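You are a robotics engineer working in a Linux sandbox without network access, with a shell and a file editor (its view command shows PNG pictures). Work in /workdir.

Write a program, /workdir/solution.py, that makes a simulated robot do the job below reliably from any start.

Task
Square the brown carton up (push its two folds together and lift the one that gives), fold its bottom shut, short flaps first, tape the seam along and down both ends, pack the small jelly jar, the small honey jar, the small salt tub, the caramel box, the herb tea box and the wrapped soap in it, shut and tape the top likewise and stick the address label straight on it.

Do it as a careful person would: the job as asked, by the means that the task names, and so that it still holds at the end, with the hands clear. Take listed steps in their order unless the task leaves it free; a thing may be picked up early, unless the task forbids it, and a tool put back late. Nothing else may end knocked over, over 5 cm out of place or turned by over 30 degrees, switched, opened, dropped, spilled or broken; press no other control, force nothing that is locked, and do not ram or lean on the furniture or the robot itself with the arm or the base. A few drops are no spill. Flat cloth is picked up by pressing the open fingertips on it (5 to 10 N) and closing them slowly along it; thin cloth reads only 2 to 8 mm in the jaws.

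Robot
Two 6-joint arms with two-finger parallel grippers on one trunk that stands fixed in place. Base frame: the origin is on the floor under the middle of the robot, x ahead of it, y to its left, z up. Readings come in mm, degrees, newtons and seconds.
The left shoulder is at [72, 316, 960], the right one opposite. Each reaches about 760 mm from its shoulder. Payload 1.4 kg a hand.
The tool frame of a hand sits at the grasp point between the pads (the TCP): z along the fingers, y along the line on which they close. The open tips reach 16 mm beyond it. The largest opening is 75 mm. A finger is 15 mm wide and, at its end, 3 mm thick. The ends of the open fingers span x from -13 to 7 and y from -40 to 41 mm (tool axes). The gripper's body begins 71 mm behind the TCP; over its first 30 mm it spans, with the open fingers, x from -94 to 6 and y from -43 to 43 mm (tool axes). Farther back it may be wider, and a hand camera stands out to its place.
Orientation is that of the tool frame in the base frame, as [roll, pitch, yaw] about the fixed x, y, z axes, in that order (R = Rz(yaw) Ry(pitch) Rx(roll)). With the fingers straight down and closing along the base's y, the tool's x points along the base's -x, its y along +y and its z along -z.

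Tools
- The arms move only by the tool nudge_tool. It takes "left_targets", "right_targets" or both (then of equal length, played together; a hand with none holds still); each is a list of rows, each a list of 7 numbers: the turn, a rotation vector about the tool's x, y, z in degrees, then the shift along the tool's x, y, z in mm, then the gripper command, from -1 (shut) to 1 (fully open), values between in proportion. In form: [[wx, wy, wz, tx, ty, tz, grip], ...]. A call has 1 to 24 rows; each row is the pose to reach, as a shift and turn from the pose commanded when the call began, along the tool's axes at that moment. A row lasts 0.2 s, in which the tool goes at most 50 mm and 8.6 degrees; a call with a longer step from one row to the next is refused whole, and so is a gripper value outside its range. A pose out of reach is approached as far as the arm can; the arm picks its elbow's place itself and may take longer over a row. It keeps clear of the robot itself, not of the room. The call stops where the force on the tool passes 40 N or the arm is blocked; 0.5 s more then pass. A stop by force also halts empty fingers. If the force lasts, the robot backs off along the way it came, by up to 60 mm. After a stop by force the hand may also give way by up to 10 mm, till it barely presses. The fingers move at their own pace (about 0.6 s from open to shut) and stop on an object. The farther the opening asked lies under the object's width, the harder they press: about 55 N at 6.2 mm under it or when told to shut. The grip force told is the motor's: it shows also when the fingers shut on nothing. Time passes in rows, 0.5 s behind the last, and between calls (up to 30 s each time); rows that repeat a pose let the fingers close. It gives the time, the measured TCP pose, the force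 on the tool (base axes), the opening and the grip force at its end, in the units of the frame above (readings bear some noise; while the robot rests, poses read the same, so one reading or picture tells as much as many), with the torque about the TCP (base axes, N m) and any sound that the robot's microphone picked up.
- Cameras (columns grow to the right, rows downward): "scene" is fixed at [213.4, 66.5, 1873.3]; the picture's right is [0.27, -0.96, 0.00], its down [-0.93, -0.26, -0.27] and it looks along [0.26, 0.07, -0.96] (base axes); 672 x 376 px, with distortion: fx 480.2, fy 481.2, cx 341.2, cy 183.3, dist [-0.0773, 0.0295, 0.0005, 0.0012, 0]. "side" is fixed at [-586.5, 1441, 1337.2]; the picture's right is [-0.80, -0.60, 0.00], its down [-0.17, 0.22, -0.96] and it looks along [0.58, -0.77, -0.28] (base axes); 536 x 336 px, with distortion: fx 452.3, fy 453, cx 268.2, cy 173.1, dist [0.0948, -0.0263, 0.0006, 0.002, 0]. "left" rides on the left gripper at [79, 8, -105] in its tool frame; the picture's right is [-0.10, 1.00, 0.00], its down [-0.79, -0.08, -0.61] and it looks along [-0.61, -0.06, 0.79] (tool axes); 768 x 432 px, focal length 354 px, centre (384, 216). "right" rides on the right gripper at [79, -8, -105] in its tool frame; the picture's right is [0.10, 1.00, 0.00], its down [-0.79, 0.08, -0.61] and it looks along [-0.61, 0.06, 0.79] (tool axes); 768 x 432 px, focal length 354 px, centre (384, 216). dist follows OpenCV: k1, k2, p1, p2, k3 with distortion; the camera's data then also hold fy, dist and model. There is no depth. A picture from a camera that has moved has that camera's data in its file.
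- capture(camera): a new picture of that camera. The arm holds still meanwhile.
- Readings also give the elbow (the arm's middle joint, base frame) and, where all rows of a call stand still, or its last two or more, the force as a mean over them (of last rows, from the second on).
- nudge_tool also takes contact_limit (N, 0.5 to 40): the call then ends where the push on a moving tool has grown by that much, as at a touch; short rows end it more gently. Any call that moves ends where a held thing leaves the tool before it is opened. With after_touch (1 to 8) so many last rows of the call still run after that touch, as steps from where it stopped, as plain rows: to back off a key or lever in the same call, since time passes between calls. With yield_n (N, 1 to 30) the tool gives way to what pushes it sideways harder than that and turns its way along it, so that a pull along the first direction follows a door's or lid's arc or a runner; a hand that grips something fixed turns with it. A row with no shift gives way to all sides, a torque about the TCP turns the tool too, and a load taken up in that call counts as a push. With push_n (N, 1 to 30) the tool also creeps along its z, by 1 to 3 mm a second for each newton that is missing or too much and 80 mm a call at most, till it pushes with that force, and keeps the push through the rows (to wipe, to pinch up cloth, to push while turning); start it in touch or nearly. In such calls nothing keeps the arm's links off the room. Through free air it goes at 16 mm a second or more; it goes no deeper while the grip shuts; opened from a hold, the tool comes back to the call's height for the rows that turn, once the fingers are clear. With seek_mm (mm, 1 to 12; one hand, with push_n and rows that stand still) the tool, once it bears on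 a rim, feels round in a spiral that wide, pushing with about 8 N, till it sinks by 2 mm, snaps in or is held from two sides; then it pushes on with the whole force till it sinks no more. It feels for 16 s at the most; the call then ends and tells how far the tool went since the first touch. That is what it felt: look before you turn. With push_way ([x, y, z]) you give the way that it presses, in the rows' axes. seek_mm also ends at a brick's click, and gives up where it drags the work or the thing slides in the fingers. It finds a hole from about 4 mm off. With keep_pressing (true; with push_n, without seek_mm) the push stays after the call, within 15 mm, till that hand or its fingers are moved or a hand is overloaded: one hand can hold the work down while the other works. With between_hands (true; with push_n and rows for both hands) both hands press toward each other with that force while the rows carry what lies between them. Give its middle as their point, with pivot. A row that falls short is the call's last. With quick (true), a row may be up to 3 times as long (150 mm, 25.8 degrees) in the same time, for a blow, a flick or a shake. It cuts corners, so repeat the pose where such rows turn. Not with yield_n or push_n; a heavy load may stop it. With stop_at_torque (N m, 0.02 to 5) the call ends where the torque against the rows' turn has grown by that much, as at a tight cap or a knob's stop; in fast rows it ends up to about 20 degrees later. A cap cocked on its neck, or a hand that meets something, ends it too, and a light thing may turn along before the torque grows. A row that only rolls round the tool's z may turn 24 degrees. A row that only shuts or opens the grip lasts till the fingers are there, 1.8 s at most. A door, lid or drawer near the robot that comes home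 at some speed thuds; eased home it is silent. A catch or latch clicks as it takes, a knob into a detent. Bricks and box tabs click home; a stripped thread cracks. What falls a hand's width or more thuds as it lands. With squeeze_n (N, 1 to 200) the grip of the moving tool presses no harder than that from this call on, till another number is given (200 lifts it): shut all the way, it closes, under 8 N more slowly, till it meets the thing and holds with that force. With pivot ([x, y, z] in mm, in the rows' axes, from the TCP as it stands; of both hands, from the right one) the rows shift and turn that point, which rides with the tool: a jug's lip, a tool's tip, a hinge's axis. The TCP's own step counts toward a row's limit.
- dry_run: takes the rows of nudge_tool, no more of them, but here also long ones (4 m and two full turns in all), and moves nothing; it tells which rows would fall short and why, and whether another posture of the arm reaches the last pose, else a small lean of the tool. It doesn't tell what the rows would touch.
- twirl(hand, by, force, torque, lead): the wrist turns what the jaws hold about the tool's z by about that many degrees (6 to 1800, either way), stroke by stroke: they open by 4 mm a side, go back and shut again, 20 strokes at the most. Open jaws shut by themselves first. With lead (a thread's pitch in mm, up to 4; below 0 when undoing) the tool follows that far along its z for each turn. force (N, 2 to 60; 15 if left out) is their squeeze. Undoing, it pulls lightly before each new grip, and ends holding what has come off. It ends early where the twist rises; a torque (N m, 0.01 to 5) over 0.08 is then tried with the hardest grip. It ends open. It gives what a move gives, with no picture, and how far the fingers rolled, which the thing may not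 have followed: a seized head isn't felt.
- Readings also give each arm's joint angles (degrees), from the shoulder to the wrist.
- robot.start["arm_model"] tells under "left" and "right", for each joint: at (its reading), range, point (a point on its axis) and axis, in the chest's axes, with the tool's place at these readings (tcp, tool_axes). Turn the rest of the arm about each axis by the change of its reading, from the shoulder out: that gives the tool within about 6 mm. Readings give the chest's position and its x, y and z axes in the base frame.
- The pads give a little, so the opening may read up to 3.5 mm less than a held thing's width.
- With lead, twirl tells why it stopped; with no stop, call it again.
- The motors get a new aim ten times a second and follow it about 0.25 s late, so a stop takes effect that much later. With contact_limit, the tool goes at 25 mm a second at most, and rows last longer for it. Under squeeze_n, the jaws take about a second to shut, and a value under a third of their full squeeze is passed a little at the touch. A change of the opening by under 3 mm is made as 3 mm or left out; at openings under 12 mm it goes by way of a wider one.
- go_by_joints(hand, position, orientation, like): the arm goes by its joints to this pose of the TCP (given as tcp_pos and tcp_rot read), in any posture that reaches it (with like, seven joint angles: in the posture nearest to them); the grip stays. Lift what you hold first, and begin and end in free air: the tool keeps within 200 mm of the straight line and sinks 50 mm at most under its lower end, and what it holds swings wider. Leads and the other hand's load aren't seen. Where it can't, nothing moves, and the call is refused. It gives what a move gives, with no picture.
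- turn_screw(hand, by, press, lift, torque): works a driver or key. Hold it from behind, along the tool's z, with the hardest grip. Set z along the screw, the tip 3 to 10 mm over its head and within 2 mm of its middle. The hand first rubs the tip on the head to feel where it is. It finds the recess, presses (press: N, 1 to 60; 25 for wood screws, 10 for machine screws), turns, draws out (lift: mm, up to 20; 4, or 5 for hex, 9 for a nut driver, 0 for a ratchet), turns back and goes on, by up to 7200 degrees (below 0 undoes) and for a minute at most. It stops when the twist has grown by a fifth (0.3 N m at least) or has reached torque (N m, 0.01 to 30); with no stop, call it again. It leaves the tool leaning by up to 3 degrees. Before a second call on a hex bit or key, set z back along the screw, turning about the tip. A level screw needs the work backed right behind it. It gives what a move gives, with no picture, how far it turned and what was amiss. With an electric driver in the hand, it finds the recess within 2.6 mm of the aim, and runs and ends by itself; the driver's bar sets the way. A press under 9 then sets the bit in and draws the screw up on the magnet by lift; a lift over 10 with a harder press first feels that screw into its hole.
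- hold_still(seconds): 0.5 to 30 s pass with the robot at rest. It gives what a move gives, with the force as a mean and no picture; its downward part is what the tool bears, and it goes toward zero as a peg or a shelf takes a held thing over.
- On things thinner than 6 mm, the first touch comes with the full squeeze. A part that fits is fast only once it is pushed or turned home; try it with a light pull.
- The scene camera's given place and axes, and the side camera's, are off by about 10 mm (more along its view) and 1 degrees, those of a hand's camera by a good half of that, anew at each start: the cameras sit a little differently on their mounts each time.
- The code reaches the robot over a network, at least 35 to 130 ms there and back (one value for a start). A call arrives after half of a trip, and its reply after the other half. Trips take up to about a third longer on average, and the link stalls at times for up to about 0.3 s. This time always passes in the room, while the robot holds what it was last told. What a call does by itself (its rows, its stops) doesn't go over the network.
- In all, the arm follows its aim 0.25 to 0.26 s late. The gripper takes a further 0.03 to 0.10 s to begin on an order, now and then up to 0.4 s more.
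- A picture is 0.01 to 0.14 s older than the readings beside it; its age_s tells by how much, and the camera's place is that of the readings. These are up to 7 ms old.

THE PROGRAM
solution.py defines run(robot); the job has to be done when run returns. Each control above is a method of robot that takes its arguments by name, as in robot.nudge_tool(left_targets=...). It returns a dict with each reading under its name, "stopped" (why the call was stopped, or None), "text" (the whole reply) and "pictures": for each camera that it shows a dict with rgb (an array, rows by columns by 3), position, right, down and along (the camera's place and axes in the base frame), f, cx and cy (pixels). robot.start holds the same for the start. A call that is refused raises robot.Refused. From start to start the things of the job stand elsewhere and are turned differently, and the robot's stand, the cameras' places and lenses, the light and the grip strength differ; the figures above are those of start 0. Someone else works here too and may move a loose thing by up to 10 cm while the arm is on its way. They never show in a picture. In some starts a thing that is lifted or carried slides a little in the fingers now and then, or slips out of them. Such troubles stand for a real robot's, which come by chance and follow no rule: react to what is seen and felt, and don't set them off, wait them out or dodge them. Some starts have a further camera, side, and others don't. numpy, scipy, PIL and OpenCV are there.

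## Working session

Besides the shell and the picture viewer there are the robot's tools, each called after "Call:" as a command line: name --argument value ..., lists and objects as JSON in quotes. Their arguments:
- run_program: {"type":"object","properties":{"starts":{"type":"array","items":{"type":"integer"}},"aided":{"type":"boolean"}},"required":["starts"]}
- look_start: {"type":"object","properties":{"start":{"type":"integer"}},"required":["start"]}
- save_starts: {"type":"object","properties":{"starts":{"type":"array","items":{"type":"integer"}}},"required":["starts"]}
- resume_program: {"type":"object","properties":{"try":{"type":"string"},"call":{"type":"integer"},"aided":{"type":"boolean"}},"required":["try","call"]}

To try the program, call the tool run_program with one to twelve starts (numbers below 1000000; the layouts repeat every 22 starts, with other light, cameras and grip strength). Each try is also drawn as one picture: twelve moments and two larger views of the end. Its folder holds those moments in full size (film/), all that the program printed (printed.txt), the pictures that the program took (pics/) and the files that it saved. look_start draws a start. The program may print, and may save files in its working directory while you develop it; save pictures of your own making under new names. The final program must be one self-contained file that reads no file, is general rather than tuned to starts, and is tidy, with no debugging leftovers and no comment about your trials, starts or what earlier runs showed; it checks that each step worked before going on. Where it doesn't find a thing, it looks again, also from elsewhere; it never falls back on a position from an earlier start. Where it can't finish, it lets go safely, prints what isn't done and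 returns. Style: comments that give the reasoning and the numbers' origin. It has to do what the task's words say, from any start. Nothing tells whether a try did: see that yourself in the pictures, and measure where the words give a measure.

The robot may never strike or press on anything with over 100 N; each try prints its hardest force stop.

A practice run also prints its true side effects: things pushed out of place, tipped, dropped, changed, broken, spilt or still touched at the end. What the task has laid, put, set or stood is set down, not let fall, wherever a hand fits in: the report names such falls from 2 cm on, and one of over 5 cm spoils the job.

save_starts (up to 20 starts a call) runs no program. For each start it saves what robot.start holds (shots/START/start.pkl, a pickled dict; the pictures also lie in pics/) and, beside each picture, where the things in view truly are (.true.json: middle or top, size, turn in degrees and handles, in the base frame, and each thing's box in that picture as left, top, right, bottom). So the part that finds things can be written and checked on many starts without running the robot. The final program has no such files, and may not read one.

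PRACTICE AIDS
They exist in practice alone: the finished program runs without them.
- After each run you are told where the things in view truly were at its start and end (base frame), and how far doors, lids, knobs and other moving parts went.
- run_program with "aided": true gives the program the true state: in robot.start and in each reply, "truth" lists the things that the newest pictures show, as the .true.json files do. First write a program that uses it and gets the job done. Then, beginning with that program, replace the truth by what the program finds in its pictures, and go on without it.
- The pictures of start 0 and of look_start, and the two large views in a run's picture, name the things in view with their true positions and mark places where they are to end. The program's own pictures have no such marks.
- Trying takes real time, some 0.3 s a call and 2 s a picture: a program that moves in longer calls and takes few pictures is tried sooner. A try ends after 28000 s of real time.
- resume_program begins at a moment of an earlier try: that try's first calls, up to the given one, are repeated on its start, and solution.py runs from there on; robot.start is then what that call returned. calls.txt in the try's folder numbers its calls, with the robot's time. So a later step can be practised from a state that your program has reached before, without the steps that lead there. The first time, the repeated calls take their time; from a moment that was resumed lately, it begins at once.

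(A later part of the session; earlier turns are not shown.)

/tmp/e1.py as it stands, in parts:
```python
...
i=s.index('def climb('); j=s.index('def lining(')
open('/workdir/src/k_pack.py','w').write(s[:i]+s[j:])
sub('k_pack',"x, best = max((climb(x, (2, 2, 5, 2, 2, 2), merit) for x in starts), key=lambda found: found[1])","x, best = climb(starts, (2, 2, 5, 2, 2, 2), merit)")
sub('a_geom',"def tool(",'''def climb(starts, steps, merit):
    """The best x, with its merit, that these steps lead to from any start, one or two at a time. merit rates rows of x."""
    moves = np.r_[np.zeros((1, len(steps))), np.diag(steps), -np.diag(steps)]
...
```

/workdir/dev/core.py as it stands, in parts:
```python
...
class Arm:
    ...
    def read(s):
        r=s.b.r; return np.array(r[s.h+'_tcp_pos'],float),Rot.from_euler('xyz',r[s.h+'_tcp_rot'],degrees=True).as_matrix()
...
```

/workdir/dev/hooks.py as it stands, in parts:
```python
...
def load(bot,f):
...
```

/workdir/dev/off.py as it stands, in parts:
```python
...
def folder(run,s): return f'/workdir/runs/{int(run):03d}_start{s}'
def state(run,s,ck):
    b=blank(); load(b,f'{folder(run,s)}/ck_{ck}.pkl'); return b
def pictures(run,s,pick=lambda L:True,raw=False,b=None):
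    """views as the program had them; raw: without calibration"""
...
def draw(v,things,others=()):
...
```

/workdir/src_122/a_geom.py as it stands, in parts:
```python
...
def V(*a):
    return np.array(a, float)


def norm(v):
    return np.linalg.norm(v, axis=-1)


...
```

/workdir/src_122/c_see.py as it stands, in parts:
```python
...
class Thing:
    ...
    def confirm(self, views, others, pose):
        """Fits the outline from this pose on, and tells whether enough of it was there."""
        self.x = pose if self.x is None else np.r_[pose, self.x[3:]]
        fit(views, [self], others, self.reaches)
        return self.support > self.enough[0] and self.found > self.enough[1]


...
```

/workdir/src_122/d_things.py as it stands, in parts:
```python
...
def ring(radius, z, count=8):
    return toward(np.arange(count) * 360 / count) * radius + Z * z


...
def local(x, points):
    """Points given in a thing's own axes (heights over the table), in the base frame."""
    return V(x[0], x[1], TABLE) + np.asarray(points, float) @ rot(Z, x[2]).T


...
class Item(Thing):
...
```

```bash
cd /workdir; sed -n '/CKPT pack/,$p' runs/122_start121/log.txt | cut -c1-200 | tail -60; cat src/k_pack.py
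```

```text
#389 t502 take<stow | l [502 303 753] e[-2  0 -3] f[-0.1  0.5 -1.1] g50
#390 t504 take<stow | l [504 303 831] e[ 0  0 -5] f[0.9 0.5 3.1] g50
      dq [ 0.3  1.3 -1.1  3.   0.   0.4]
#391 t508 go<hover | l [538 -14 966] e[-2  1 -5] f[ 1.7 -1.2 -1.7] g50
    saw carton [482.  -7. -35.  90.   4.   0.   2.  -1.] moved 0 sup 0.83/240 cpu 0.2 err None  c [436, -71, 772] yaw 144.0 tilt 90; cin [482, -9, 728] yaw 144.0 tilt None; lb=90 bt=1 ft=-2 lt=1 rt=1 
#395 t510 stow<<genexpr> | l [542 -20 957] e[ -3  -1 -14] f[-0.7  1.   3.7] g50
#396 t510 stow<<genexpr> | l [545 -17 951] e[-1  0  2] f[ 0.5 -0.4 -1.2] g50
#397 t512 stow<<genexpr> | l [544 -17 926] e[-2  0  0] f[ 0.4 -0.2 -0.7] g50
#398 t512 stow<<genexpr> | l [544 -14 904] e[-1  2  0] f[ 0.4 -0.3 -0.7] g50
#399 t514 stow<<genexpr> | l [544 -14 880] e[-2  2 -2] f[ 0.8 -0.5 -1.5] g50
#400 t514 stow<<genexpr> | l [543 -13 859] e[-2  2  0] f[ 0.2  0.  -0.1] g50
#401 t515 stow<<genexpr> | l [544 -14 838] e[-2  2  0] f[ 1.  -0.3 -1.6] g50
#402 t516 stow<<genexpr> | l [543 -13 815] e[-2  2 -1] f[ 0.8 -0.2 -1.3] g50
#403 t517 stow<<genexpr> | l [549  -5 792] e[-3  3 -2] f[-0.2  0.   0.4] g50
#404 t518 stow<<genexpr> | l [555 -10 774] e[-2  1  0] f[ 0.6 -0.3 -0.4] g50
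   short 0 gap 50.3
#405 t519 stow<<genexpr> | l [558 -12 772] e[ 0 -1  4] f[ 1.  -0.3 -1.7] g50
#406 t520 stow<<genexpr> | l [560 -13 772] e[ 2 -2  5] f[ 0.5 -0.1 -1.6] g60
#407 t523 stow<<genexpr> | l [543 -19 966] e[-2  0 -5] f[-0.7  0.6  2.2] g60
      ITEMS cin [482.0, -9.0, 728.0] jelly[75 41 30] t0
#411 t536 go<take | l [537 444 830] e[1 0 3] f[-0.3  0.3 -0.1] g74
    saw honey jar [534. 444.  -5.] moved 2 sup 1.00/71 cpu 0.0 err [-0.1 -3.8  0. ] 
#413 t538 take<stow | l [535 443 759] e[0 0 2] f[ 0.4  0.2 -1.3] g74
#414 t540 take<stow | l [535 443 755] e[ 0  0 -1] f[-0.3  0.1 -0.2] g52
#415 t541 take<stow | l [532 442 830] e[-3 -1 -7] f[-1.   0.8  3.3] g52
#418 t553 go<hover | l [471  39 965] e[-1  1  0] f[ 0.2 -0.9 -0.9] g52
    saw carton [481.  -5. -36.  90.   2.   3.   2.  -0.] moved 2 sup 0.77/200 cpu 0.2 err None  c [436, -71, 772] yaw 144.0 tilt 90; cin [482, -9, 728] yaw 144.0 tilt None; rb=90 bt=1 ft=-2 lt=1 rt=1 
#422 t554 stow<<genexpr> | l [472  35 964] e[0 2 0] f[ 0.4 -0.6 -1.7] g52
#423 t555 stow<<genexpr> | l [471  35 939] e[-1  1 -2] f[ 0.6 -0.6 -2.1] g52
#424 t556 stow<<genexpr> | l [471  37 918] e[-1  2 -1] f[ 0.3 -0.3 -1.9] g52
#425 t557 stow<<genexpr> | l [471  37 896] e[-1  1 -1] f[ 0.2 -0.2 -0.6] g52
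#426 t558 stow<<genexpr> | l [472  37 875] e[0 1 0] f[ 0.2  0.  -0.3] g52
#427 t559 stow<<genexpr> | l [471  38 853] e[-1  1  0] f[0.2 0.1 0.1] g52
#428 t560 stow<<genexpr> | l [470  40 832] e[-2  1  1] f[-0.1  0.2  0.6] g52
#429 t561 stow<<genexpr> | l [470  46 810] e[-2  0  1] f[0.1 0.2 0.5] g52
#430 t562 stow<<genexpr> | l [464  55 788] e[-1  1  1] f[0.3 0.1 0. ] g52
#431 t563 stow<<genexpr> | l [465  57 767] e[-1 -1  0] f[ 1.1  0.7 -1.9] g52
   short 0 gap 51.9
#432 t564 stow<<genexpr> | l [464  57 764] e[-1 -1  4] f[ 1.3  0.8 -2.7] g52
#433 t565 stow<<genexpr> | l [464  58 761] e[-1  0  1] f[ 0.9  0.7 -1.9] g62
#434 t568 stow<<genexpr> | l [470  33 958] e[-2  0 -6] f[-0.2  0.7  3.2] g62
      ITEMS cin [482.0, -9.0, 728.0] jelly[74 43 30] t0 honey[-56  42  30] t0
#437 t579 go<take | l [442 474 826] e[-2 -1  1] f[ 0.  -0.1 -1.2] g75
#441 t584 go<look_for | l [308 234 987] e[2 1 0] f[ 0.5 -0.2 -1.8] g75
#444 t587 go<look_for | l [312 502 974] e[-1  0  1] f[-0.1  0.2 -0.7] g75
    saw salt tub [444. 479.   4.] moved inf sup 0.92/68 cpu 0.6 err [ 0.7 -1.4  0. ] 
#447 t590 go<take | l [446 477 828] e[1 1 2] f[ 0.7 -0.9 -1.3] g75
#451 t595 go<look_for | l [306 234 987] e[0 1 0] f[ 0.6 -0.3 -1.6] g75
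#454 t599 go<look_for | l [312 500 974] e[-1 -1  0] f[-0.3  0.3  0.2] g75
    saw salt tub [444. 479.   3.] moved inf sup 0.93/69 cpu 0.6 err [ 0.7 -1.2  0. ] 
#457 t602 go<take | l [448 476 828] e[3 0 3] f[ 0.4 -0.4 -0.5] g75
#461 t607 go<look_for | l [306 234 988] e[-1  1  1] f[ 0.8 -0.3 -2.6] g75
#464 t610 go<look_for | l [310 501 974] e[-2 -1  0] f[-0.4  0.1  0.5] g75
    saw salt tub [444. 479.   2.] moved inf sup 0.93/70 cpu 0.6 err [ 0.9 -1.   0. ] 
#467 t613 go<take | l [444 476 826] e[-1  0  0] f[ 1.  -0.7 -1.2] g75
#471 t618 go<look_for | l [307 234 988] e[0 1 1] f[ 0.6 -0.3 -1.9] g75
#474 t622 go<look_for | l [312 503 974] e[-1  2  0] f[-0.5 -0.1 -0.2] g75
    saw salt tub [444. 479.   4.] moved inf sup 0.93/71 cpu 0.6 err [ 1.4 -1.1  0. ] 
   ! Failed: the salt tub could not be picked up
FAILED pack the salt tub could not be picked up
# =====================================================================================
# Packing. The hand has to go 12 cm down between the standing flaps. Each arm fills the row along its own
# long wall, with its camera outside that flap. The ends of a row are reached by setting the item down
# tilted: let go, it settles outward. The low soap needs the whole hand inside.
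# =====================================================================================
FLOOR = 8.0  # the top of the shut flaps
# Each item's place along the seam and left of it, and the camera's heading against the seam.
CELLS = {'jelly jar': (76, 42, 90), 'honey jar': (-72, 42, 90), 'salt tub': (2, 46, 90),
         'caramel box': (-72, -42, -90), 'herb tea box': (70, -42, -90), 'soap': (0, -30, 180)}


def lining(bot):
    """What the hand may meet in the carton."""
    walls, flaps, _ = bot.carton.panels(bot.carton.x)
    return walls + flaps + [block(local(bot.carton.x, (a, n, FLOOR + size[2] / 2)), size / 2, rot(Z, bot.carton.x[2]))
                            for a, n, size in bot.packed]


def stowing(bot, arm, item, lean, width):
    """The best way to stand the item near its cell: its merit, the place, and the pinch and tool axes at release."""
    carton, blocks, cell = bot.carton, lining(bot), V(*CELLS[item.name])

    def poses(x):  # x: place (2), the camera's heading, the tilt of the item's top (2), the height of release
        tilt = np.c_[x[:, 3:5], 0 * x[:, 0]] @ rot(Z, carton.x[2]).T + 1e-6 * X
        T, edge = rv(np.cross(Z, tilt)), unit(tilt) * width / 2
        foot = local(carton.x, np.c_[x[:, :2], FLOOR + abs(x[:, 5])])
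        pinch = foot + edge + np.einsum('kij,kj->ki', T, Z * item.hold - edge)
        return foot, pinch, T @ rv(Z * (carton.x[2] + x[:, 2:3] + 180)) @ tool(lean)

    def merit(x):
        foot, pinch, Rs = poses(x)
        tcps = np.stack([pinch - Rs @ (PINCH + Z * back) for back in (0, 20)], 1)
        hand = bot.rate(arm, tcps, Rs[:, None], width + 8, blocks, 8, False, ((), ()), 2)
        tilt = norm(x[:, 3:5])
        return hand + 2 * np.minimum(distance(foot + Z * 20, blocks) - item.size[0] / 2, 4) - 0.25 * norm(x[:, :2] - cell[:2]) \
            - abs(x[:, 2] - cell[2]) * (0.02 if item.round else 0.2) - 0.1 * tilt - 2 * np.maximum(tilt - 22, 0) \
            - 0.3 * abs(x[:, 5]) - 3 * np.maximum(abs(x[:, 5]) - 12, 0)

    starts = [np.r_[cell, -cell[0] / 4, across, 4] for across in (-10, 0, 10)]
    x, best = climb(starts, (2, 2, 5, 2, 2, 2), merit)
    return (best, x[:2], *(part[0] for part in poses(x[None])[1:]))


def way_out(bot, arm, item, pinch, R, gap):
    """Poses from the release up to where the item clears the flaps. The hand leans as its reach requires."""
    ways, blocks = [(pinch, R), (pinch - R[:, 2] * 20, R)], lining(bot)
    shifts, turns = grid((-7, 0, 7), (-7, 0, 7), [22]), grid((-5, 0, 5), (-5, 0, 5), [0])
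    shifts, turns = np.repeat(shifts, 9, 0), np.tile(turns, (9, 1))
    while ways[-1][0][2] < bot.carton.top[2] + FLAP + item.size[2]:
        ps, Rs = ways[-1][0] + shifts, rv(turns) @ ways[-1][1]
        merit = bot.rate(arm, (ps - Rs @ PINCH)[:, None], Rs[:, None], gap, blocks, 15, False, ((), ()))
        i = (merit - 0.1 * norm(shifts * LEVEL) - 0.1 * norm(turns)).argmax()
        ways.append((ps[i], Rs[i]))
    return ways


def stow(bot, item):
    """Stands the item in the carton. Tells whether it got there: it may slip out of the fingers on the way."""
    arm, carton, rated = hand_for(bot, item), bot.carton, {}

    def merit(R):
        key = round(np.degrees(np.arcsin(-R[2, 0]))), round(width_in(item, R))
        if key not in rated:
            rated[key] = stowing(bot, arm, item, *key)[0]
        return rated[key]

    def merits():
        Rs = grips(item)
        Rs = Rs[abs(Rs[:, 2, 0]) < sind(25)]
        return Rs, rate_grips(bot, arm, item, Rs, item.p), V(*map(merit, Rs))

    def choose():
        Rs, taking, placing = merits()
        return Rs[(taking + 2 * placing).argmax()]

    def way_in():
        R = item.grasp[0]
        width = width_in(item, R)
        _, place, pinch, R = stowing(bot, arm, item, np.degrees(np.arcsin(-R[2, 0])), width)
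        return place, way_out(bot, arm, item, pinch, R, width + 8)[::-1]

    if merits()[1].max() < 22:  # the steep hand doesn't get at it where it stands
        set_aside(bot, item, packing_zone(bot))
    take(bot, arm, item, choose)
    width = width_in(item, item.grasp[0])
    given = 0 * X
    # How far the hand may stay behind, since a hard push on a flap's edge would bend it, and how far it goes aside:
    for patience, aside in ((14, 0), (14, 8), (14, -8), (20, 14), (20, -14), (34, 4)):
        carton.x[4:] = 1
        hover(bot, carton, lambda: {arm: (*way_in()[1][0], None, PINCH)}, [bot.other(arm)])
        if arm.gap < width - 8:
            item.holder = None
            find_lost(bot, arm, item)
            return False
        place, ways = way_in()
        ways = [(p + given * aside, R) for p, R in ways]
        for i, way in enumerate(ways):
            bot.move(arm, *way, point=PINCH, step=16)
            if arm.behind > patience:
                break
        short = arm.at(PINCH)[2] - ways[-1][0][2]
        LOG('   short', round(short), 'gap', arm.gap)  #D
        if short < patience:
            bot.move(arm, arm.aim[0] - Z * 7)  # the planned release is about that high
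            arm.load = arm.held = item.holder = None
            bot.play({arm: arm.plan([(None, None, opening(width + 9))])}, squeeze_n=200)
            bot.packed.append((*place, item.size))
        elif not given.any():  # it stands on something: a slanting touch has pushed it away from that, a level one tipped it there
            given = unit((arm.pose()[0] - arm.aim[0]) * LEVEL + 1e-6 * X)
        bot.play({arm: arm.plan(ways[i::-1], PINCH, step=25)})
        if not item.holder:
            it(bot)  #D
            return True
    raise Failed(f'the {item.name} does not go into the carton')


def packing_zone(bot):
    return [block(local(bot.carton.x, 0 * X), (150, 130, 99), rot(Z, bot.carton.x[2]))]


def pack(bot):
    bot.packed, bot.carton.slack = [], 1  # seen edge-on, the unbent flaps are better known than they are measured
    for name in CELLS:
        item = next(item for item in bot.items if item.name == name)
        for _ in range(3):
            if (first := easiest(bot, [item])) is item:
                break
            set_aside(bot, first, packing_zone(bot) + [block(item.p, (70, 70, 99))])
        watch(bot, bot.other(hand_for(bot, item)))
        if not any(stow(bot, item) for _ in range(3)):
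            raise Failed(f'the {name} keeps slipping out')
    bot.carton.slack = Carton.slack
    watch(bot, *bot.arms)
```

```bash
cd /workdir; export OMP_NUM_THREADS=1; cat src/c_see.py; sed -n 1,75p src/d_things.py; grep -n "class Item" -A42 src/d_things.py; sed -n '/^def locate/,$p' src/d_things.py
```

```text
# =====================================================================================
# Seeing. Things are unions of convex parts, and their outlines are fitted to colour edges.
# The same fit, with the arms' errors set free, calibrates the arms and the cameras.
# =====================================================================================
FULL = 190  # colour classes are kept as bytes, with room for a third more than a full match


class View:
    """One picture, scaled so that the grey table reads (1, 1, 1), and its camera's place."""

    def __init__(self, picture, bot, arm=None):
        self.K = np.array([[picture['f'], 0, picture['cx']],
                           [0, picture.get('fy', picture['f']), picture['cy']], [0, 0, 1.0]])
        raw = np.asarray(picture['rgb'], np.uint8)
        if picture.get('dist') is not None:
            raw = cv2.undistort(raw, self.K, np.asarray(picture['dist'], float))
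        self.raw, self.arm, self.maps = raw, arm, {}
        u, _, vt = np.linalg.svd(np.c_[picture['right'], picture['down'], picture['along']])
        self.told = np.asarray(picture['position'], float), u @ vt
        self.postures = [(a, a.joints(), a.gap) for a in bot.arms]
        if arm:
            q = arm.joints()
            self.q, self.gap, self.torque = q - PLAY * arm.lag / STICTION, arm.gap, arm.torque(q, arm.push)
            p, R, _ = forward(arm.side, q)
            self.mount = R.T @ (self.told[0] - p), R.T @ self.told[1]
        self.error = arm.error if arm else bot.scene_error
        self.place()
        self.grey = self.table_grey(bot.greys.setdefault(arm.name if arm else 'scene', []))

    @property
    def rgb(self):
        return cv2.GaussianBlur(self.raw.astype(np.float32), (0, 0), 0.7) / self.grey

    def pose(self, error):
        if not self.arm:
            return self.told[0] + error[:3], rv(error[3:]) @ self.told[1]
        p, R, _ = forward(self.arm.side, self.q + error[OFFSET] + error[FLEX] * self.torque)
        T, shift = self.arm.foot(error)
        return T @ (p + R @ (self.mount[0] + error[CAM_SHIFT])) + shift, T @ R @ rv(error[CAM_TURN]) @ self.mount[1]

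    def place(self):
        """Takes up the present calibration, and marks what the robot itself hides."""
        self.eye, self.axes = self.pose(self.error)
        self.hidden = np.where(self.raw.max(-1) == 0, 1, 0).astype(np.uint8)
        for arm, q, gap in self.postures:
            middles, radii = arm.balls(q, gap)
            skip = HAND_BALLS if arm is self.arm else 0
            for pixel, depth, r in zip(*self.project(middles[skip:]), radii[skip:]):
                if depth > 1.5 * r and abs(pixel).max() < 3000:
                    cv2.circle(self.hidden, tuple(map(int, pixel)), int(self.K[0, 0] * (r + 10) / depth), 1, -1)
        if self.arm:
            g = self.gap / 2
            finger = [(7, g - 2, 19), (7, g + 5, 19), (-12, g - 2, 17), (-26, g - 2, -20), (-92, g - 2, -50),
                      (8, g + 32, -50), (8, g + 32, -72), (8, g - 2, -72)]
            slides = [(x, y, z) for x in (8, -94) for y in (-g - 30, g + 30) for z in (-60, -72)]
            for part in (V(*finger), V(*finger) * V(1, -1, 1), V(*slides)):
                Q = (part - self.mount[0] - self.error[CAM_SHIFT]) @ self.mount[1] @ self.K.T
                fill(self.hidden, Q[:, :2] / Q[:, 2:])

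    def project(self, points):
        Q = (points - self.eye) @ self.axes @ self.K.T
        return Q[..., :2] / np.maximum(Q[..., 2:], 1), Q[..., 2]

    def ray(self, pixels):
        return np.c_[pixels, np.ones(len(pixels))] @ np.linalg.inv(self.K).T @ self.axes.T

    def sample(self, image, points):
        """The picture's values at these points, and which of the points are in sight."""
        pixels, depth = self.project(points)
        height, width = self.hidden.shape
        u, v = np.rint(np.clip(pixels, -1, 2000)).astype(int).T
        u, v = u.T, v.T
        seen = (depth > 30) & (u >= 0) & (v >= 0) & (u < width) & (v < height)
        u, v = u * seen, v * seen
        return image[v, u], seen & (self.hidden[v, u] == 0)

    def table_grey(self, known):
        """The table's colour. A camera keeps its cast, so a picture with little table in it takes that of the others."""
        rgb, seen = self.sample(self.raw, grid(np.arange(330, 760, 8), np.arange(-540, 640, 8), [TABLE]))
        rgb = rgb[seen] + 1.0
        dull = rgb[(np.ptp(rgb, axis=1) < 0.22 * rgb.max(1)) & (rgb.max(1) > 50)]
        if len(dull) > 100:
            known.append(np.median(dull, 0))
        return np.float32(known[-1] if len(dull) > 100 else np.median(known or self.raw.reshape(-1, 3), 0))

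    def map(self, colour):
        """How well each pixel fits a colour class, from 0 to FULL."""
        if colour not in self.maps:
            r, g, b = np.moveaxis(self.rgb, -1, 0)
            total = r + g + b + 0.3  # the constant keeps the grain of dark pixels out
            self.maps[colour] = (FULL * colour((r - b) / total, (2 * g - r - b) / total, total / 3.3)).astype(np.uint8)
        return self.maps[colour]


def sightings(views, colour, points):
    """The sum of a colour class over the views that show each point, and their number."""
    samples = [view.sample(view.map(colour), points) for view in views]
    return sum(value * seen / FULL for value, seen in samples), sum(seen for _, seen in samples)


def fill(image, pixels):
    hull = cv2.convexHull(np.clip(pixels * 4, -30000, 30000).astype(np.int32))
    cv2.fillConvexPoly(image, hull, 1, shift=2)


def ramp(x, zero, one):
    return np.clip((x - zero) / (one - zero), 0, 1)


class Thing:
    """Something to be seen: x holds its pose, `spread` how far a fit may expect to move each entry."""
    spread = V(25, 25, 15)
    reaches, enough = (12, 8, 5, 3), (0.45, 15)  # for a fit: the search widths, and the least support and points
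    yaws, turns = (0,), (0,)  # the headings that a search tries, and those that the fits after it add
    farthest = 960  # the x up to which it is searched for

    def __init__(self, name, colour, x=None):
        self.name, self.colour, self.x = name, colour, x
        self.support = 0.0  # the share of its visible outline that the last fit found
        self.found = 0  # the number of outline points that it found

    @property
    def p(self):
        return V(self.x[0], self.x[1], TABLE)

    def parts(self, x):
        raise NotImplementedError

    def search(self, views, poses):
        """Scores poses by the thing's probes: groups of (points in its axes, colour, wanted 1 or 0).

        Each group gives the mean agreement over all sightings of its points; the worst group counts most.
        """
        score, alive = np.ones(len(poses)), np.arange(len(poses))
        for points, colour, wanted in self.probes():
            for some in np.array_split(alive, len(alive) // 8000 + 1):
                along = toward(poses[some, 2])[:, None]
                world = (poses[some, None] * LEVEL + along * points[:, :1]
                         + np.cross(Z, along) * points[:, 1:2] + Z * (TABLE + points[:, 2:]))
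                total, count = (a.sum(1) for a in sightings(views, colour, world))
                score[some] *= (total if wanted else count - total) / (count + 0.3 * len(points))
            keep = score[alive] >= 0.25 * score[alive].max()
            score[alive[~keep]] = 0
            alive = alive[keep]
        return score

    def bulk(self):
        """The parts that can hide other things."""
        return self.parts(self.x)

    def confirm(self, views, others, pose):
        """Fits the outline from this pose on, and tells whether enough of it was there."""
        self.x = pose if self.x is None else np.r_[pose, self.x[3:]]
        fit(views, [self], others, self.reaches)
        return self.support > self.enough[0] and self.found > self.enough[1]


def outline(view, thing, others):
    """Points every 5 px on the thing's outline: the corners they lie between, pixels, normals."""
    shape = view.hidden.shape
    own, hidden = np.zeros(shape, np.uint8), view.hidden.copy()
    for other in others:
        if other is not thing and other.x is not None:
            for part in other.bulk():
                pixels, depth = view.project(part)
                if depth.min() > 20:
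                    fill(hidden, pixels + 3 * unit(pixels - pixels.mean(0)))
    rows, first = [], 0
    for part in thing.parts(thing.x):
        pixels, depth = view.project(part)
        if depth.min() > 20:
            fill(own, pixels)
            hull = cv2.convexHull(pixels.astype(np.float32), returnPoints=False)[:, 0]
            for i, j in zip(hull, np.roll(hull, -1)):
                edge = pixels[j] - pixels[i]
                count = min(int(norm(edge) / 5 + 0.6), 200)
                if count:
                    t = (np.arange(count) + 0.5) / count
                    normal = unit(V(edge[1], -edge[0]))
                    # Even steps in the picture are uneven along the edge itself.
                    rows.append(np.c_[np.full((count, 2), (first + i, first + j)),
                                      t * depth[i] / (t * depth[i] + (1 - t) * depth[j]),
                                      pixels[i] + t[:, None] * edge, np.tile(normal, (count, 1))])
        first += len(part)
    rows = np.concatenate(rows) if rows else np.zeros((0, 7))
    rows = rows[(rows[:, 3:5] > 6).all(1) & (rows[:, 3:5] < V(*shape[::-1]) - 7).all(1)]
    u, v = np.rint(rows[:, 3:5] + 2.5 * rows[:, 5:]).astype(int).T
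    return rows[(own[v, u] == 0) & (hidden[v, u] == 0)], hidden


def find_edges(image, hidden, rows, reach):
    """For each outline point, how far out along its normal the colour steps down, and how much."""
    half = max(2.0, reach / 3)
    steps = np.arange(-reach - half, reach + half + 0.01, half / 4)
    grid = (rows[:, None, 3:5] + rows[:, None, 5:] * steps[:, None]).astype(np.float32)
    values = cv2.remap(image, grid[..., 0], grid[..., 1], cv2.INTER_LINEAR)
    blind = cv2.remap(hidden, grid[..., 0], grid[..., 1], cv2.INTER_NEAREST, borderValue=1)
    window = np.lib.stride_tricks.sliding_window_view
    drop = window(values, 9, 1) @ V(1, 1, 1, 1, 0, -1, -1, -1, -1) / (4 * FULL) * (window(blind, 9, 1).max(-1) == 0)
    steps = steps[4:-4]
    k = (drop * (1 - 0.3 * abs(steps) / reach)).argmax(1)
    i, inner = np.arange(len(k)), k.clip(1, len(steps) - 2)
    a, b, c = drop[i, inner - 1], drop[i, inner], drop[i, inner + 1]
    offset = steps[inner] + half / 4 * np.clip(0.5 * (a - c) / np.minimum(a - 2 * b + c, -1e-6), -1, 1)
    return offset, b * (k == inner)


SCENE_SPREAD = V(8, 8, 15, 0.8, 0.8, 0.8)  # the scene camera is told to about 10 mm and 1 degree
SHAKE = V(1, 1, 1, 0.15, 0.15, 0.15)  # what calibration leaves of one picture's own error


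def fit(views, things, others=(), reaches=(12, 8, 5, 3, 3), calibrate=False, spread=None):
    """Gauss-Newton fit of the things' poses, with the edges searched ever nearer (px)."""
    cameras = {v.arm: v.error for v in views} if calibrate else {}
    errors = list(cameras.values())
    shakes = [np.zeros(6) for _ in views]
    for t in things:
        t.x = np.array(t.x, float)
    unknown = errors + [t.x for t in things] + shakes
    sigma = np.concatenate([arm.spread if arm else SCENE_SPREAD for arm in cameras]
                           + [t.spread if spread is None else spread for t in things] + [SHAKE] * len(views))
    first = dict(zip(map(id, unknown), np.cumsum([0] + [len(u) for u in unknown])))
    prior = np.concatenate([arm.usual if arm else np.zeros(6) for arm in cameras] + unknown[len(errors):])

    def columns(u):
        return slice(first[id(u)], first[id(u)] + len(u))

    for reach in reaches:
        H, g = np.diag(sigma ** -2.0), (prior - np.concatenate(unknown)) / sigma ** 2
        points = [np.concatenate(t.parts(t.x)) for t in things]
        slopes = [np.stack([(np.concatenate(t.parts(t.x + 0.1 * d)) - P) / 0.1 for d in np.eye(len(t.x))], -1)
                  for t, P in zip(things, points)]
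        counts = np.zeros((len(things), 2))
        for view, shake in zip(views, shakes):
            eye, axes = view.pose(view.error)
            view.eye, view.axes = eye + shake[:3], rv(shake[3:]) @ axes
            if calibrate:
                moved = [view.pose(view.error + 0.01 * d) for d in np.eye(len(view.error))]
                sway = np.array([np.r_[e - eye, rotvec(a @ axes.T)] for e, a in moved]).T / 0.01
            for thing, P, dP, count in zip(things, points, slopes, counts):
                rows, hidden = outline(view, thing, others)
                if len(rows) < 3:
                    continue
                zoom = view.K[0, 0] / norm(thing.p - view.eye)  # px per mm
                offset, drop = find_edges(view.map(thing.colour), hidden, rows, max(3, reach * min(1, 1.5 * zoom)))
                i, j, t = rows[:, 0].astype(int), rows[:, 1].astype(int), rows[:, 2:3]
                sight = P[i] * (1 - t) + P[j] * t - view.eye
                n = rows[:, 5:]
                pull = np.c_[n, -(n * rows[:, 3:5]).sum(1)] @ view.K @ view.axes.T / (sight @ view.axes[:, 2:])
                J = np.zeros((len(rows), len(prior)))
                J[:, columns(thing.x)] = np.einsum('ni,nik->nk', pull, dP[i] * (1 - t[..., None]) + dP[j] * t[..., None])
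                J[:, columns(shake)] = -np.c_[pull, np.radians(np.cross(sight, pull))]
                if calibrate:
                    J[:, columns(view.error)] = J[:, columns(shake)] @ sway
                scale = max(1.0, reach / 3)
                weight = ramp(drop, 0.15, 0.45) / (scale ** 2 + offset ** 2)
                H += J.T @ (J * weight[:, None])
                g += J.T @ (weight * offset)
                count += ((drop > 0.2) & (abs(offset) < 2)).sum(), len(rows)
        step = np.linalg.solve(H, g)
        for u in unknown:
            u += step[columns(u)]
    for arm in filter(None, cameras):
        arm.recalibrate()
    for view in views:
        view.eye, view.axes = view.pose(view.error)
    doubt = np.sqrt(np.diag(np.linalg.inv(H)))
    for thing, (found, tried) in zip(things, counts):
        thing.found, thing.support, thing.doubt = int(found), found / max(tried, 1), doubt[columns(thing.x)]


def grid(xs, ys, zs):
    return np.stack(np.meshgrid(xs, ys, zs, indexing='ij'), -1).reshape(-1, 3).astype(float)


def find_mount(arm, views):
    """Where the camera sits on the hand, from the two open fingertips.

    They are what stays dark in all pictures. Their ends lie at (4.3, +-39, 16) in tool axes.
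    """
    grey = np.max([v.rgb.mean(-1) for v in views], 0)
    dark = (grey < 0.5 * (np.percentile(grey[300:350, 150:620], 20) + np.median(grey[110:150, 220:550])))
    count, labels = cv2.connectedComponents(dark.astype(np.uint8))
    tips = []
    for x0, x1 in ((220, 384), (384, 550)):
        finger = np.bincount(labels[260:300, x0:x1].ravel(), minlength=count + 1)[1:].argmax() + 1
        ys, xs = np.nonzero(labels[:, x0:x1] == finger)
        if len(ys):
            tips.append((x0 + xs[ys <= ys.min() + 2].mean(), ys.min() - 1.0, 1))
    if len(tips) == 2:
        view = views[0]
        rays = unit(V(*tips) @ np.linalg.inv(view.K).T @ view.mount[1].T)
        across = [np.eye(3) - np.outer(r, r) for r in rays]
        ends = [V(4.3, k * (view.gap / 2 + 1.5), 16) for k in (-1, 1)]
        eye = np.linalg.solve(sum(across), sum(A @ e for A, e in zip(across, ends)))
        if norm(eye - view.mount[0]) < 40 and max(norm(A @ (e - eye)) for A, e in zip(across, ends)) < 1.5:
            arm.error[CAM_SHIFT] = arm.usual[CAM_SHIFT] = eye - view.mount[0]
            arm.spread[CAM_SHIFT] = 0.7
            return True
    return False


# =====================================================================================
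# The things of the job. Sizes are measured; colour classes take
# warm = (r - b) / sum, green = (2 g - r - b) / sum and the brightness, all against the table.
# =====================================================================================
def card(warm, green, bright):
    return ramp(warm, 0.04, 0.18)


def lit_card(warm, green, bright):
    return np.clip(warm * bright / 0.22, 0, 1.3)


def brown(warm, green, bright):
    return np.minimum(ramp(warm, 0.05, 0.11), ramp(abs(green), 0.11, 0.07))


def vivid(warm, green, bright):
    return ramp(np.hypot(warm, green), 0.03, 0.17)


def grey(warm, green, bright):
    return np.minimum(ramp(np.hypot(warm, green), 0.07, 0.035), ramp(bright, 1.7, 1.3))


def gold(warm, green, bright):
    return np.minimum(ramp(warm, 0.07, 0.13), ramp(green, 0.045, 0.085))


def amber(warm, green, bright):
    return np.minimum(ramp(warm, 0.15, 0.25), ramp(green, -0.03, 0.01))


def orange(warm, green, bright):
    return np.minimum(ramp(warm, 0.22, 0.3), ramp(abs(green + 0.07), 0.09, 0.05))


def red(warm, green, bright):
    return ramp(green, -0.12, -0.22)


def blue(warm, green, bright):
    return ramp(warm, -0.05, -0.16)


def leaf(warm, green, bright):
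    return ramp(green - warm, 0.03, 0.13)


def white(warm, green, bright):
    return np.minimum(ramp(bright, 0.95, 1.65), ramp(np.hypot(warm, green), 0.13, 0.07))


def dark(warm, green, bright):
    return np.minimum(ramp(bright, 0.9, 0.7), ramp(warm, 0.0, -0.06))


LONG, SHORT, FLAP, CARD = 220.0, 150.0, 76.0, 4.0
HALF = SHORT / 2 + CARD  # from the seam to a long wall's outside
RIM = {'a': 47.0, 'n': 50.5}  # the flaps' creases over the walls' middle: short and long flaps
FLAPS = ('a+', 'a-', 'n+', 'n-')


class Carton(Thing):
    """x: the walls' middle (2), the long walls' heading, the walls' angle (90 is square), 4 flap angles.

    a runs along the long walls and n across them; a flap is named by the side that it hangs on.
    Lying on a long wall or on end, it has the flaps at work toward the robot; otherwise they are on top.
    """
    reaches, enough = (20, 14, 10, 7, 5, 3), (0.55, 60)
    slack = 6  # degrees by which a loose flap may differ from what is expected

    def __init__(self, x, state, taped=False):
        super().__init__('carton', card, np.array(x, float))
        self.state = state  # 'lying', 'on flaps', 'on end' or 'upright'
        self.taped = taped  # whether the flaps at work are
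206:class Item(Thing):
207-    farthest = 740  # no hand reaches beyond that, and the pictures on the board look much like goods
208-
209-    def __init__(self, name):
210-        self.size, self.round, self.top, self.side = GOODS[name]
211-        super().__init__(name, vivid if self.side else white)
212-        self.weight, self.holder = 1.5 if self.round else 0.7, None
213-        self.hold = 0.75 * self.size[2]  # the height at which it is pinched: high, so that the hand needn't go deep into the carton
214-        self.turns = (0,) if self.round else range(0, 90 if self.size[0] == self.size[1] else 180, 30)
215-
216-    def solid(self, x):
217-        length, width, height = self.size
218-        if self.round:
219-            return local(x, np.r_[ring(width / 2, 0, 20), ring(width / 2, height - 12, 20), ring(24, height, 20)])
220-        return local(x, grid((-length / 2, length / 2), (-width / 2, width / 2), (0, height)))
221-
222-    def parts(self, x):
223-        # The soap's sides are as grey as the table: only its top stands out.
224-        return [self.solid(x) if self.side else self.solid(x)[1::2]]
225-
226-    def bulk(self):
227-        return [self.solid(self.x)]
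228-
229-    def blocks(self):
230-        return [block(self.p + Z * self.size[2] / 2, self.size / 2, rot(Z, self.x[2]))]
231-
232-    def probes(self):
233-        height = self.size[2]
234-        return [(ring(13, height, 6), self.top, 1), (ring(50, height), self.top, 0), (ring(60, 0), grey, 1)] \
235-            + [(ring(20, 12), self.side, 1)] * bool(self.side)
236-
237-
238-class Gun(Thing):
239-    """x: the middle of the handle and the heading from there toward the roller. It lies on its side."""
240-    AXIS = 29.0  # the height of its middle plane
241-    yaws = np.arange(0, 360, 8)
242-
243-    def __init__(self, x=None):
244-        super().__init__('tape gun', vivid, x)
245-
246-    def parts(self, x):
247-        handle = np.r_[grid((-55, 69), (-12, 12), (17, 43)), grid((-55, 69), (-8, 8), (13, 47))]
248-        return [local(x, handle), local(x, np.r_[ring(53.5, 4, 24), ring(53.5, 55, 24)] + V(132, 25, 0))]
def locate(bot, views, thing, near=None, within=130):
    """Searches the table, or the part round `near`, and fits the best match. Tells whether it is convincing."""
    xs, ys = (np.arange(230, 960, 10), np.arange(-650, 800, 10)) if near is None else \
        (np.arange(c - within, c + within + 1, 10) for c in near[:2])
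    poses = grid(xs[xs < thing.farthest], ys, thing.yaws)
    for box in bot.obstacles(thing):
        poses = poses[block_distance(poses * LEVEL + Z * box[0][2], box) > 12]
    score = thing.search(views, poses) if len(poses) else np.zeros(1)
    before, trials = thing.x, [(False, 0, 0, thing.x)]
    for _ in range(3):
        thing.score = score.max()
        if thing.score < 0.015 or max(trial[:2] for trial in trials) > (True, thing.enough[0] + 0.12):
            break
        pose = poses[score.argmax()]
        for turn in thing.turns:
            thing.x = before
            trials.append((thing.confirm(views, bot.things, pose + Z * turn), thing.support, thing.found, thing.x))
        score = score * (norm((poses - pose) * V(1, 1, 2 * (len(thing.yaws) > 1))) > 40)
    good, thing.support, thing.found, x = max(trials, key=lambda trial: trial[:2])
    thing.x = x if good else before
    return good


def find_fence(views):
    """The y at which the grey table ends on the right. A fence may stand right there."""
    ys = np.arange(-440, -800, -10.0)
    points = grid(np.arange(430, 800, 20), ys, [TABLE]).reshape(-1, len(ys), 3)
    total, count = (a.sum(0) for a in sightings(views, grey, points))
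    share = total / (count + 1)
    return ys[np.cumsum(share - 0.45).argmax()]
```

```bash
cd /workdir; export OMP_NUM_THREADS=1; cat > /tmp/t.py <<'E'
exec(open('/workdir/dev/off.py').read())
b=state(122,121,'pack')
b,views,T=pictures(122,121,lambda L:437<L['n']<=440,b=b)
item=[i for i in b.items if 'salt' in i.name][0]
print(item.x,[ (v.L['n'],v.L['cam']) for v in views])
item.x=V(444,479,4.)
print(item.confirm(views[:1],b.things,item.x[:3].copy()),item.support,item.found,item.x)
item.x=V(444,479,4.)
im=draw(views[0],[item])
cv2.imwrite('/tmp/a.png',np.vstack([im,cv2.imread(sorted(glob.glob(folder(122,121)+'/pics/*.png'))[-len([L for L in pickle.load(open(folder(122,121)+'/pics.pkl','rb')) if L['n']>437])])[::-1,::-1]]))
E
python3 /tmp/t.py
```

```text
[443.8 478.2   2.6] [(438, 'left'), (439, 'scene'), (440, 'right')]
True 0.5081967213114754 31 [442.3 477.9   3.9]
```

View /tmp/a.png

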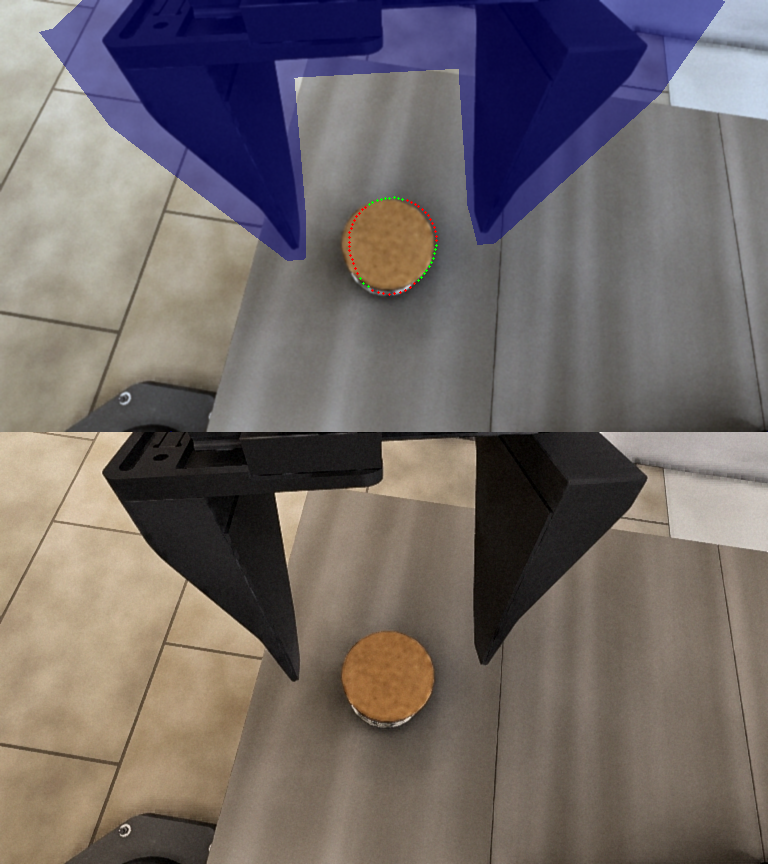

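```bash
cd /workdir; export OMP_NUM_THREADS=1; sed -n 76,205p src/d_things.py; sed -n '/^class Board/,/^def locate/p' src/d_things.py; grep -h "saw salt tub\|saw honey\|saw jelly" runs/122_*/log.txt runs/117_*/log.txt | awk '{print $2,$3}{for(i=1;i<=NF;i++) if($i=="sup") print $(i+1)}' | paste - - | sort | awk '{a[$1]=a[$1]" "$3} END{for(k in a) print k,a[k]}'
```

```text
    @property
    def spread(self):
        """Tape fixes the flaps, and with them the walls' angle."""
        return V(25, 25, 10, 0.1 if self.taped or self.state in ('on end', 'upright') else 10, *[0.1 if self.taped else self.slack] * 4)

    def placed(self, x):
        """The middle and the axes: along the long walls, across them, toward the flaps at work."""
        a = toward(x[2])
        if self.state == 'lying':
            return V(x[0], x[1], TABLE + CARD + SHORT / 2 * sind(x[3])), a, Z, np.cross(a, Z)
        if self.state == 'on end':
            return V(x[0], x[1], TABLE + CARD + LONG / 2), Z, np.cross(Z, a), -a
        return V(x[0], x[1], TABLE + RIM['n'] + (FLAP if self.state == 'on flaps' else CARD)), a, np.cross(Z, a), Z

    def panels(self, x):
        """Blocks for the walls, the flaps at work and the other flaps."""
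        middle, a, n, w = self.placed(x)
        d = n * sind(x[3]) + a * cosd(x[3])
        walls, flaps, lower = [], [], []
        for key, angle in zip(FLAPS, x[4:]):
            sign, rim = (1 if key[1] == '+' else -1), RIM[key[0]]
            run, length, shift = (d, SHORT, a * LONG / 2) if key[0] == 'a' else (a, LONG, d * SHORT / 2)
            out = np.cross(run, w)
            out = out * np.sign(out @ shift) * sign
            wall = middle + sign * shift + out * CARD / 2
            walls.append(block(wall, (length / 2, rim, CARD / 2), np.c_[run, w, out]))
            for group, up, t in ((flaps, w, angle), (lower, -w, 90 * (self.state in ('on end', 'upright')))):
                reach, face = up * cosd(t) - out * sind(t), up * sind(t) + out * cosd(t)
                hinge = wall + up * rim - out * CARD / 2
                group.append(block(hinge + reach * FLAP / 2 + face * CARD / 2,
                                   (length / 2 - 3, FLAP / 2, CARD / 2), np.c_[run, reach, face]))
        return walls, flaps, lower

    def parts(self, x):
        return [corners(b) for group in self.panels(x) for b in group]

    def blocks(self):
        return sum(self.panels(self.x), [])

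    @property
    def yaws(self):
        return self.x[2] + np.arange(-48, 49, 8)

    def search(self, views, poses):
        """Scores poses by how much more card than anything else the carton's hull covers in the pictures."""
        hull = np.concatenate(self.parts(np.r_[0, 0, 0, self.x[3:]])) - Z * TABLE
        hull, score = hull[ConvexHull(hull.round(-1)).vertices], np.zeros(len(poses))
        along = toward(poses[:, 2])[:, None]
        hulls = poses[:, None] * LEVEL + along * hull[:, :1] + np.cross(Z, along) * hull[:, 1:2] + Z * (TABLE + hull[:, 2:])
        for view in views:
            gain = cv2.resize((view.map(card) / FULL - 0.5) * (view.hidden == 0), None, fx=1 / 8, fy=1 / 8, interpolation=cv2.INTER_AREA)
            pixels, depth = view.project(hulls)
            area = (view.K[0, 0] * 200 / 8 / max(300, norm(self.p - view.eye))) ** 2
            for i in np.nonzero(depth.min(1) > 20)[0]:
                mask = np.zeros(gain.shape, np.uint8)
                fill(mask, (pixels[i] - 3.5) / 8)
                score[i] += gain[mask > 0].sum() / area
        return score

    def cover(self, views, flap, angle):
        """How much more card than anything else its outline would hold with one flap at this angle, in square cm."""
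        total, parts = 0, self.parts(np.where(np.arange(8) == 4 + FLAPS.index(flap), angle, self.x))
        for view in views:
            mask = np.zeros(view.hidden.shape, np.uint8)
            for pixels, depth in map(view.project, parts):
                if depth.min() > 20:
                    fill(mask, pixels)
            gains = view.map(card)[(mask > 0) & (view.hidden == 0)] / FULL - 0.5
            total += gains.sum() * (norm(self.top - view.eye) / view.K[0, 0] / 10) ** 2
        return total

    @property
    def top(self):
        """The middle of the face that the shut flaps make."""
        return self.placed(self.x)[0] + Z * (RIM['n'] + 2)

    def expect(self, **angles):
        """Sets flap angles, named far (a+), near (a-), left (n+) and right (n-)."""
        for name, angle in angles.items():
            self.x[4 + ('far', 'near', 'left', 'right').index(name)] = angle


class Sheet(Thing):
    """The upper faces of the flat carton. Its cut edges lie in shadow, so these give the sharper outline."""
    spread = V(40, 40, 10)
    reaches, enough = (20, 14, 8, 5, 3), (0.3, 60)
    yaws = np.arange(-150, -29, 6)

    def __init__(self, x=None):
        super().__init__('flat carton', lit_card, x)

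    def parts(self, x):
        a = toward(x[2])  # to the right; the short wall lies on the left and slopes down to its fold
        faces = []
        for u0, u1, w0, w1 in ((-185, -35, -47, 47), (-35, 185, -50.5, 50.5), (-182, -39, 47, 123),
                               (-182, -39, -123, -47), (-31, 181, 50.5, 126.5), (-31, 181, -126.5, -50.5)):
            faces.append(np.array([V(x[0], x[1], TABLE + 13 + min(u + 35, 0) * 0.035) + a * u + np.cross(Z, a) * w
                                   for u in (u0, u1) for w in (w0, w1)]))
        return faces

    def blocks(self):
        return [block(self.p + Z * 7, (185, 127, 7), rot(Z, self.x[2]))]

    def probes(self):
        inside = grid(np.linspace(-165, 165, 6), np.linspace(-108, 108, 4), [10])
        outside = np.r_[grid((-205, 205), (-90, 0, 90), [5]), grid(np.linspace(-150, 150, 4), (-147, 147), [5])]
        return [(inside, card, 1), (outside, card, 0)]


def ring(radius, z, count=8):
    return toward(np.arange(count) * 360 / count) * radius + Z * z


def rim(half_length, half_width, z):
    u, w = np.linspace(-half_length, half_length, 9), np.linspace(-half_width, half_width, 7)
    return np.r_[grid(u, w[[0, -1]], [z]), grid(u[[0, -1]], w, [z])]


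def local(x, points):
    """Points given in a thing's own axes (heights over the table), in the base frame."""
    return V(x[0], x[1], TABLE) + np.asarray(points, float) @ rot(Z, x[2]).T


# Length, width and height, whether it is round, the colour of its top and that of its sides.
GOODS = {'herb tea box': (V(50, 50, 64), False, leaf, leaf), 'jelly jar': (V(52, 52, 62), True, gold, red),
         'salt tub': (V(50, 50, 60), True, brown, blue), 'caramel box': (V(52, 40, 60), False, vivid, orange),
         'honey jar': (V(52, 52, 62), True, gold, amber), 'soap': (V(54, 42, 34), False, white, None)}


class Board(Thing):
    """The card of instructions, 410 x 300, which leans back by 30 degrees. x: its foot's middle and facing."""
    yaws = np.arange(-16, 17, 4)
    LEAN = rot(Y, 30)

    def __init__(self):
        super().__init__('instruction board', brown)

    def face(self, points):
        return V(*[(0, -u, w) for u, w in points]) @ self.LEAN.T + Z * 8

    def parts(self, x):
        return [local(x, self.face([(u, w) for u in (-205, 205) for w in (0, 300)]))]

    def blocks(self):
        return [block(local(self.x, self.face([(0, 150)])[0] + X * 40), (40, 205, 150), rot(Z, self.x[2]) @ self.LEAN)]

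    def probes(self):
        drawn = [(u + d, w) for u, w in ((-152, 213), (-52, 222), (48, 226), (148, 228), (-150, 128), (-52, 138),
                                         (48, 120), (-100, 32), (100, 62)) for d in (-15, 15)]
        blank = [(u, w) for u in (-105, 0, 100) for w in (130, 225)] + [(u, w) for u in (-150, -50, 50, 150)
                                                                        for w in (90, 178)] + [(0, 50), (150, 135)]
        return [(self.face(drawn), brown, 1), (self.face(blank), brown, 0)]

    def bulk(self):
        return []

    def confirm(self, views, others, pose):
        self.x = pose
        return self.score > 0.3


def locate(bot, views, thing, near=None, within=130):
salt  0.62/41 0.63/53 0.65/43 0.67/51 0.68/42 0.69/40 0.69/53 0.69/58 0.70/59 0.71/60 0.72/46 0.72/55 0.73/45 0.73/58 0.75/45 0.75/63 0.76/63 0.77/65 0.77/65 0.79/48 0.79/60 0.80/67 0.84/59 0.85/69 0.85/71 0.88/74 0.89/75 0.92/68 0.93/69 0.93/70 0.93/71 0.95/21
jelly  0.69/48 0.73/37 0.77/49 0.81/72 0.83/64 0.85/66 0.85/66 0.87/59 0.87/68 0.88/67 0.91/62 0.92/70 0.92/72 0.92/72 0.93/52 0.93/67 0.93/71 0.93/71 0.94/72 0.95/59 0.95/63 0.95/73 0.97/62 0.99/75 1.00/61 1.00/61 1.00/64 1.00/66 1.00/67 1.00/70 1.00/76 1.00/78
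honey  0.80/56 0.83/45 0.83/70 0.83/70 0.84/76 0.85/74 0.86/72 0.89/75 0.89/75 0.92/77 0.93/76 0.93/78 0.94/78 0.94/79 0.94/79 0.96/73 0.99/75 0.99/83 1.00/70 1.00/71 1.00/72 1.00/73 1.00/74 1.00/76
```

```bash
cd /workdir; export OMP_NUM_THREADS=1; cat > /tmp/t.py <<'E'
exec(open('/workdir/dev/off.py').read())
import re
cases=[]
for d in sorted(glob.glob('/workdir/runs/122_start*')+glob.glob('/workdir/runs/117_start*')):
    run,s=re.findall(r'(\d+)_start(\d+)',d)[0]
    lines=open(d+'/log.txt').read().split('\n'); ns=[]
    for a,l in zip(lines,lines[1:]):
        if 'go<take' in a and ('saw salt' in l): ns.append(int(a.split()[0][1:])+1)
    if s=='121': ns=[438,448,458]
    if not ns or not os.path.exists(d+'/ck_pack.pkl'): continue
    b=state(run,s,'pack')
    for n in ns[:3]:
        b,views,T=pictures(run,s,lambda L:n<=L['n']<=n+1 and L['cam']=='left',b=b)
        if not views or 'small salt tub' not in T: continue
        cases.append((s,views[0],V(*T['small salt tub']['centre'][:2],0),T['small salt tub']['size']))
print(len(cases),cases[0][3])
item=Item('salt tub')
for rb,rt,h,hs in ((25,24,60,12),(25,25,60,12),(25,25.5,60,12),(25,26,60,12),(25.5,25.5,60,12),(26,26,60,12),(25,26.5,60,12),(24,26,60,12),(24,25.5,60,12),(25,25.5,62,12)):
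    item.solid=lambda x:local(x,np.r_[ring(rb,0,20),ring(rt,h-hs,20),ring(rt,h,20)]) if rt!=24 else local(x,np.r_[ring(rb,0,20),ring(rb,h-hs,20),ring(rt,h,20)])
    o=[];e=[]
    for s,v,x,_ in cases:
        item.x=None; item.confirm([v],[],x.copy()); o.append(item.support); e.append(norm(item.x[:2]-x[:2]))
    print(rb,rt,h,np.round(np.sort(o)[[0,1,2,len(o)//2,-1]],2).tolist(),np.mean(e).round(1))
E
python3 /tmp/t.py
```

```text
Traceback (most recent call last):
  File "/tmp/t.py", line 13, in <module>
    b,views,T=pictures(run,s,lambda L:n<=L['n']<=n+1 and L['cam']=='left',b=b)
              ~~~~~~~~^^^^^^^^^^^^^^^^^^^^^^^^^^^^^^^^^^^^^^^^^^^^^^^^^^^^^^^^
  File "<string>", line 16, in pictures
AssertionError
```

```bash
cd /workdir; export OMP_NUM_THREADS=1; ls runs/117_start111/pics | wc -l; ls runs/122_start122/pics | wc -l; df -h /workdir | tail -1; sed -i 's/^        b,views,T=pictures(run,s,lambda L:n<=L.*/        try: b,views,T=pictures(run,s,lambda L:n<=L["n"]<=n+1 and L["cam"]=="left",b=b)\n        except AssertionError: print("skip",run,s); continue/' /tmp/t.py; python3 /tmp/t.py
```

```text
160
398
/dev/vda        252G  9.9G   72G  13% /
skip 122 131
29 [51.0, 50.0, 60.0]
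25 24 60 [0.52, 0.52, 0.55, 0.75, 0.87] 2.4
25 25 60 [0.63, 0.64, 0.67, 0.87, 1.0] 2.6
25 25.5 60 [0.79, 0.8, 0.81, 0.88, 1.0] 2.7
25 26 60 [0.79, 0.8, 0.8, 0.89, 0.99] 3.2
25.5 25.5 60 [0.77, 0.79, 0.79, 0.88, 1.0] 3.0
26 26 60 [0.7, 0.73, 0.75, 0.86, 0.99] 3.7
25 26.5 60 [0.71, 0.71, 0.75, 0.87, 0.98] 3.6
24 26 60 [0.8, 0.8, 0.81, 0.88, 1.0] 2.8
24 25.5 60 [0.8, 0.81, 0.83, 0.89, 1.0] 2.5
25 25.5 62 [0.76, 0.77, 0.78, 0.88, 1.0] 2.8
```

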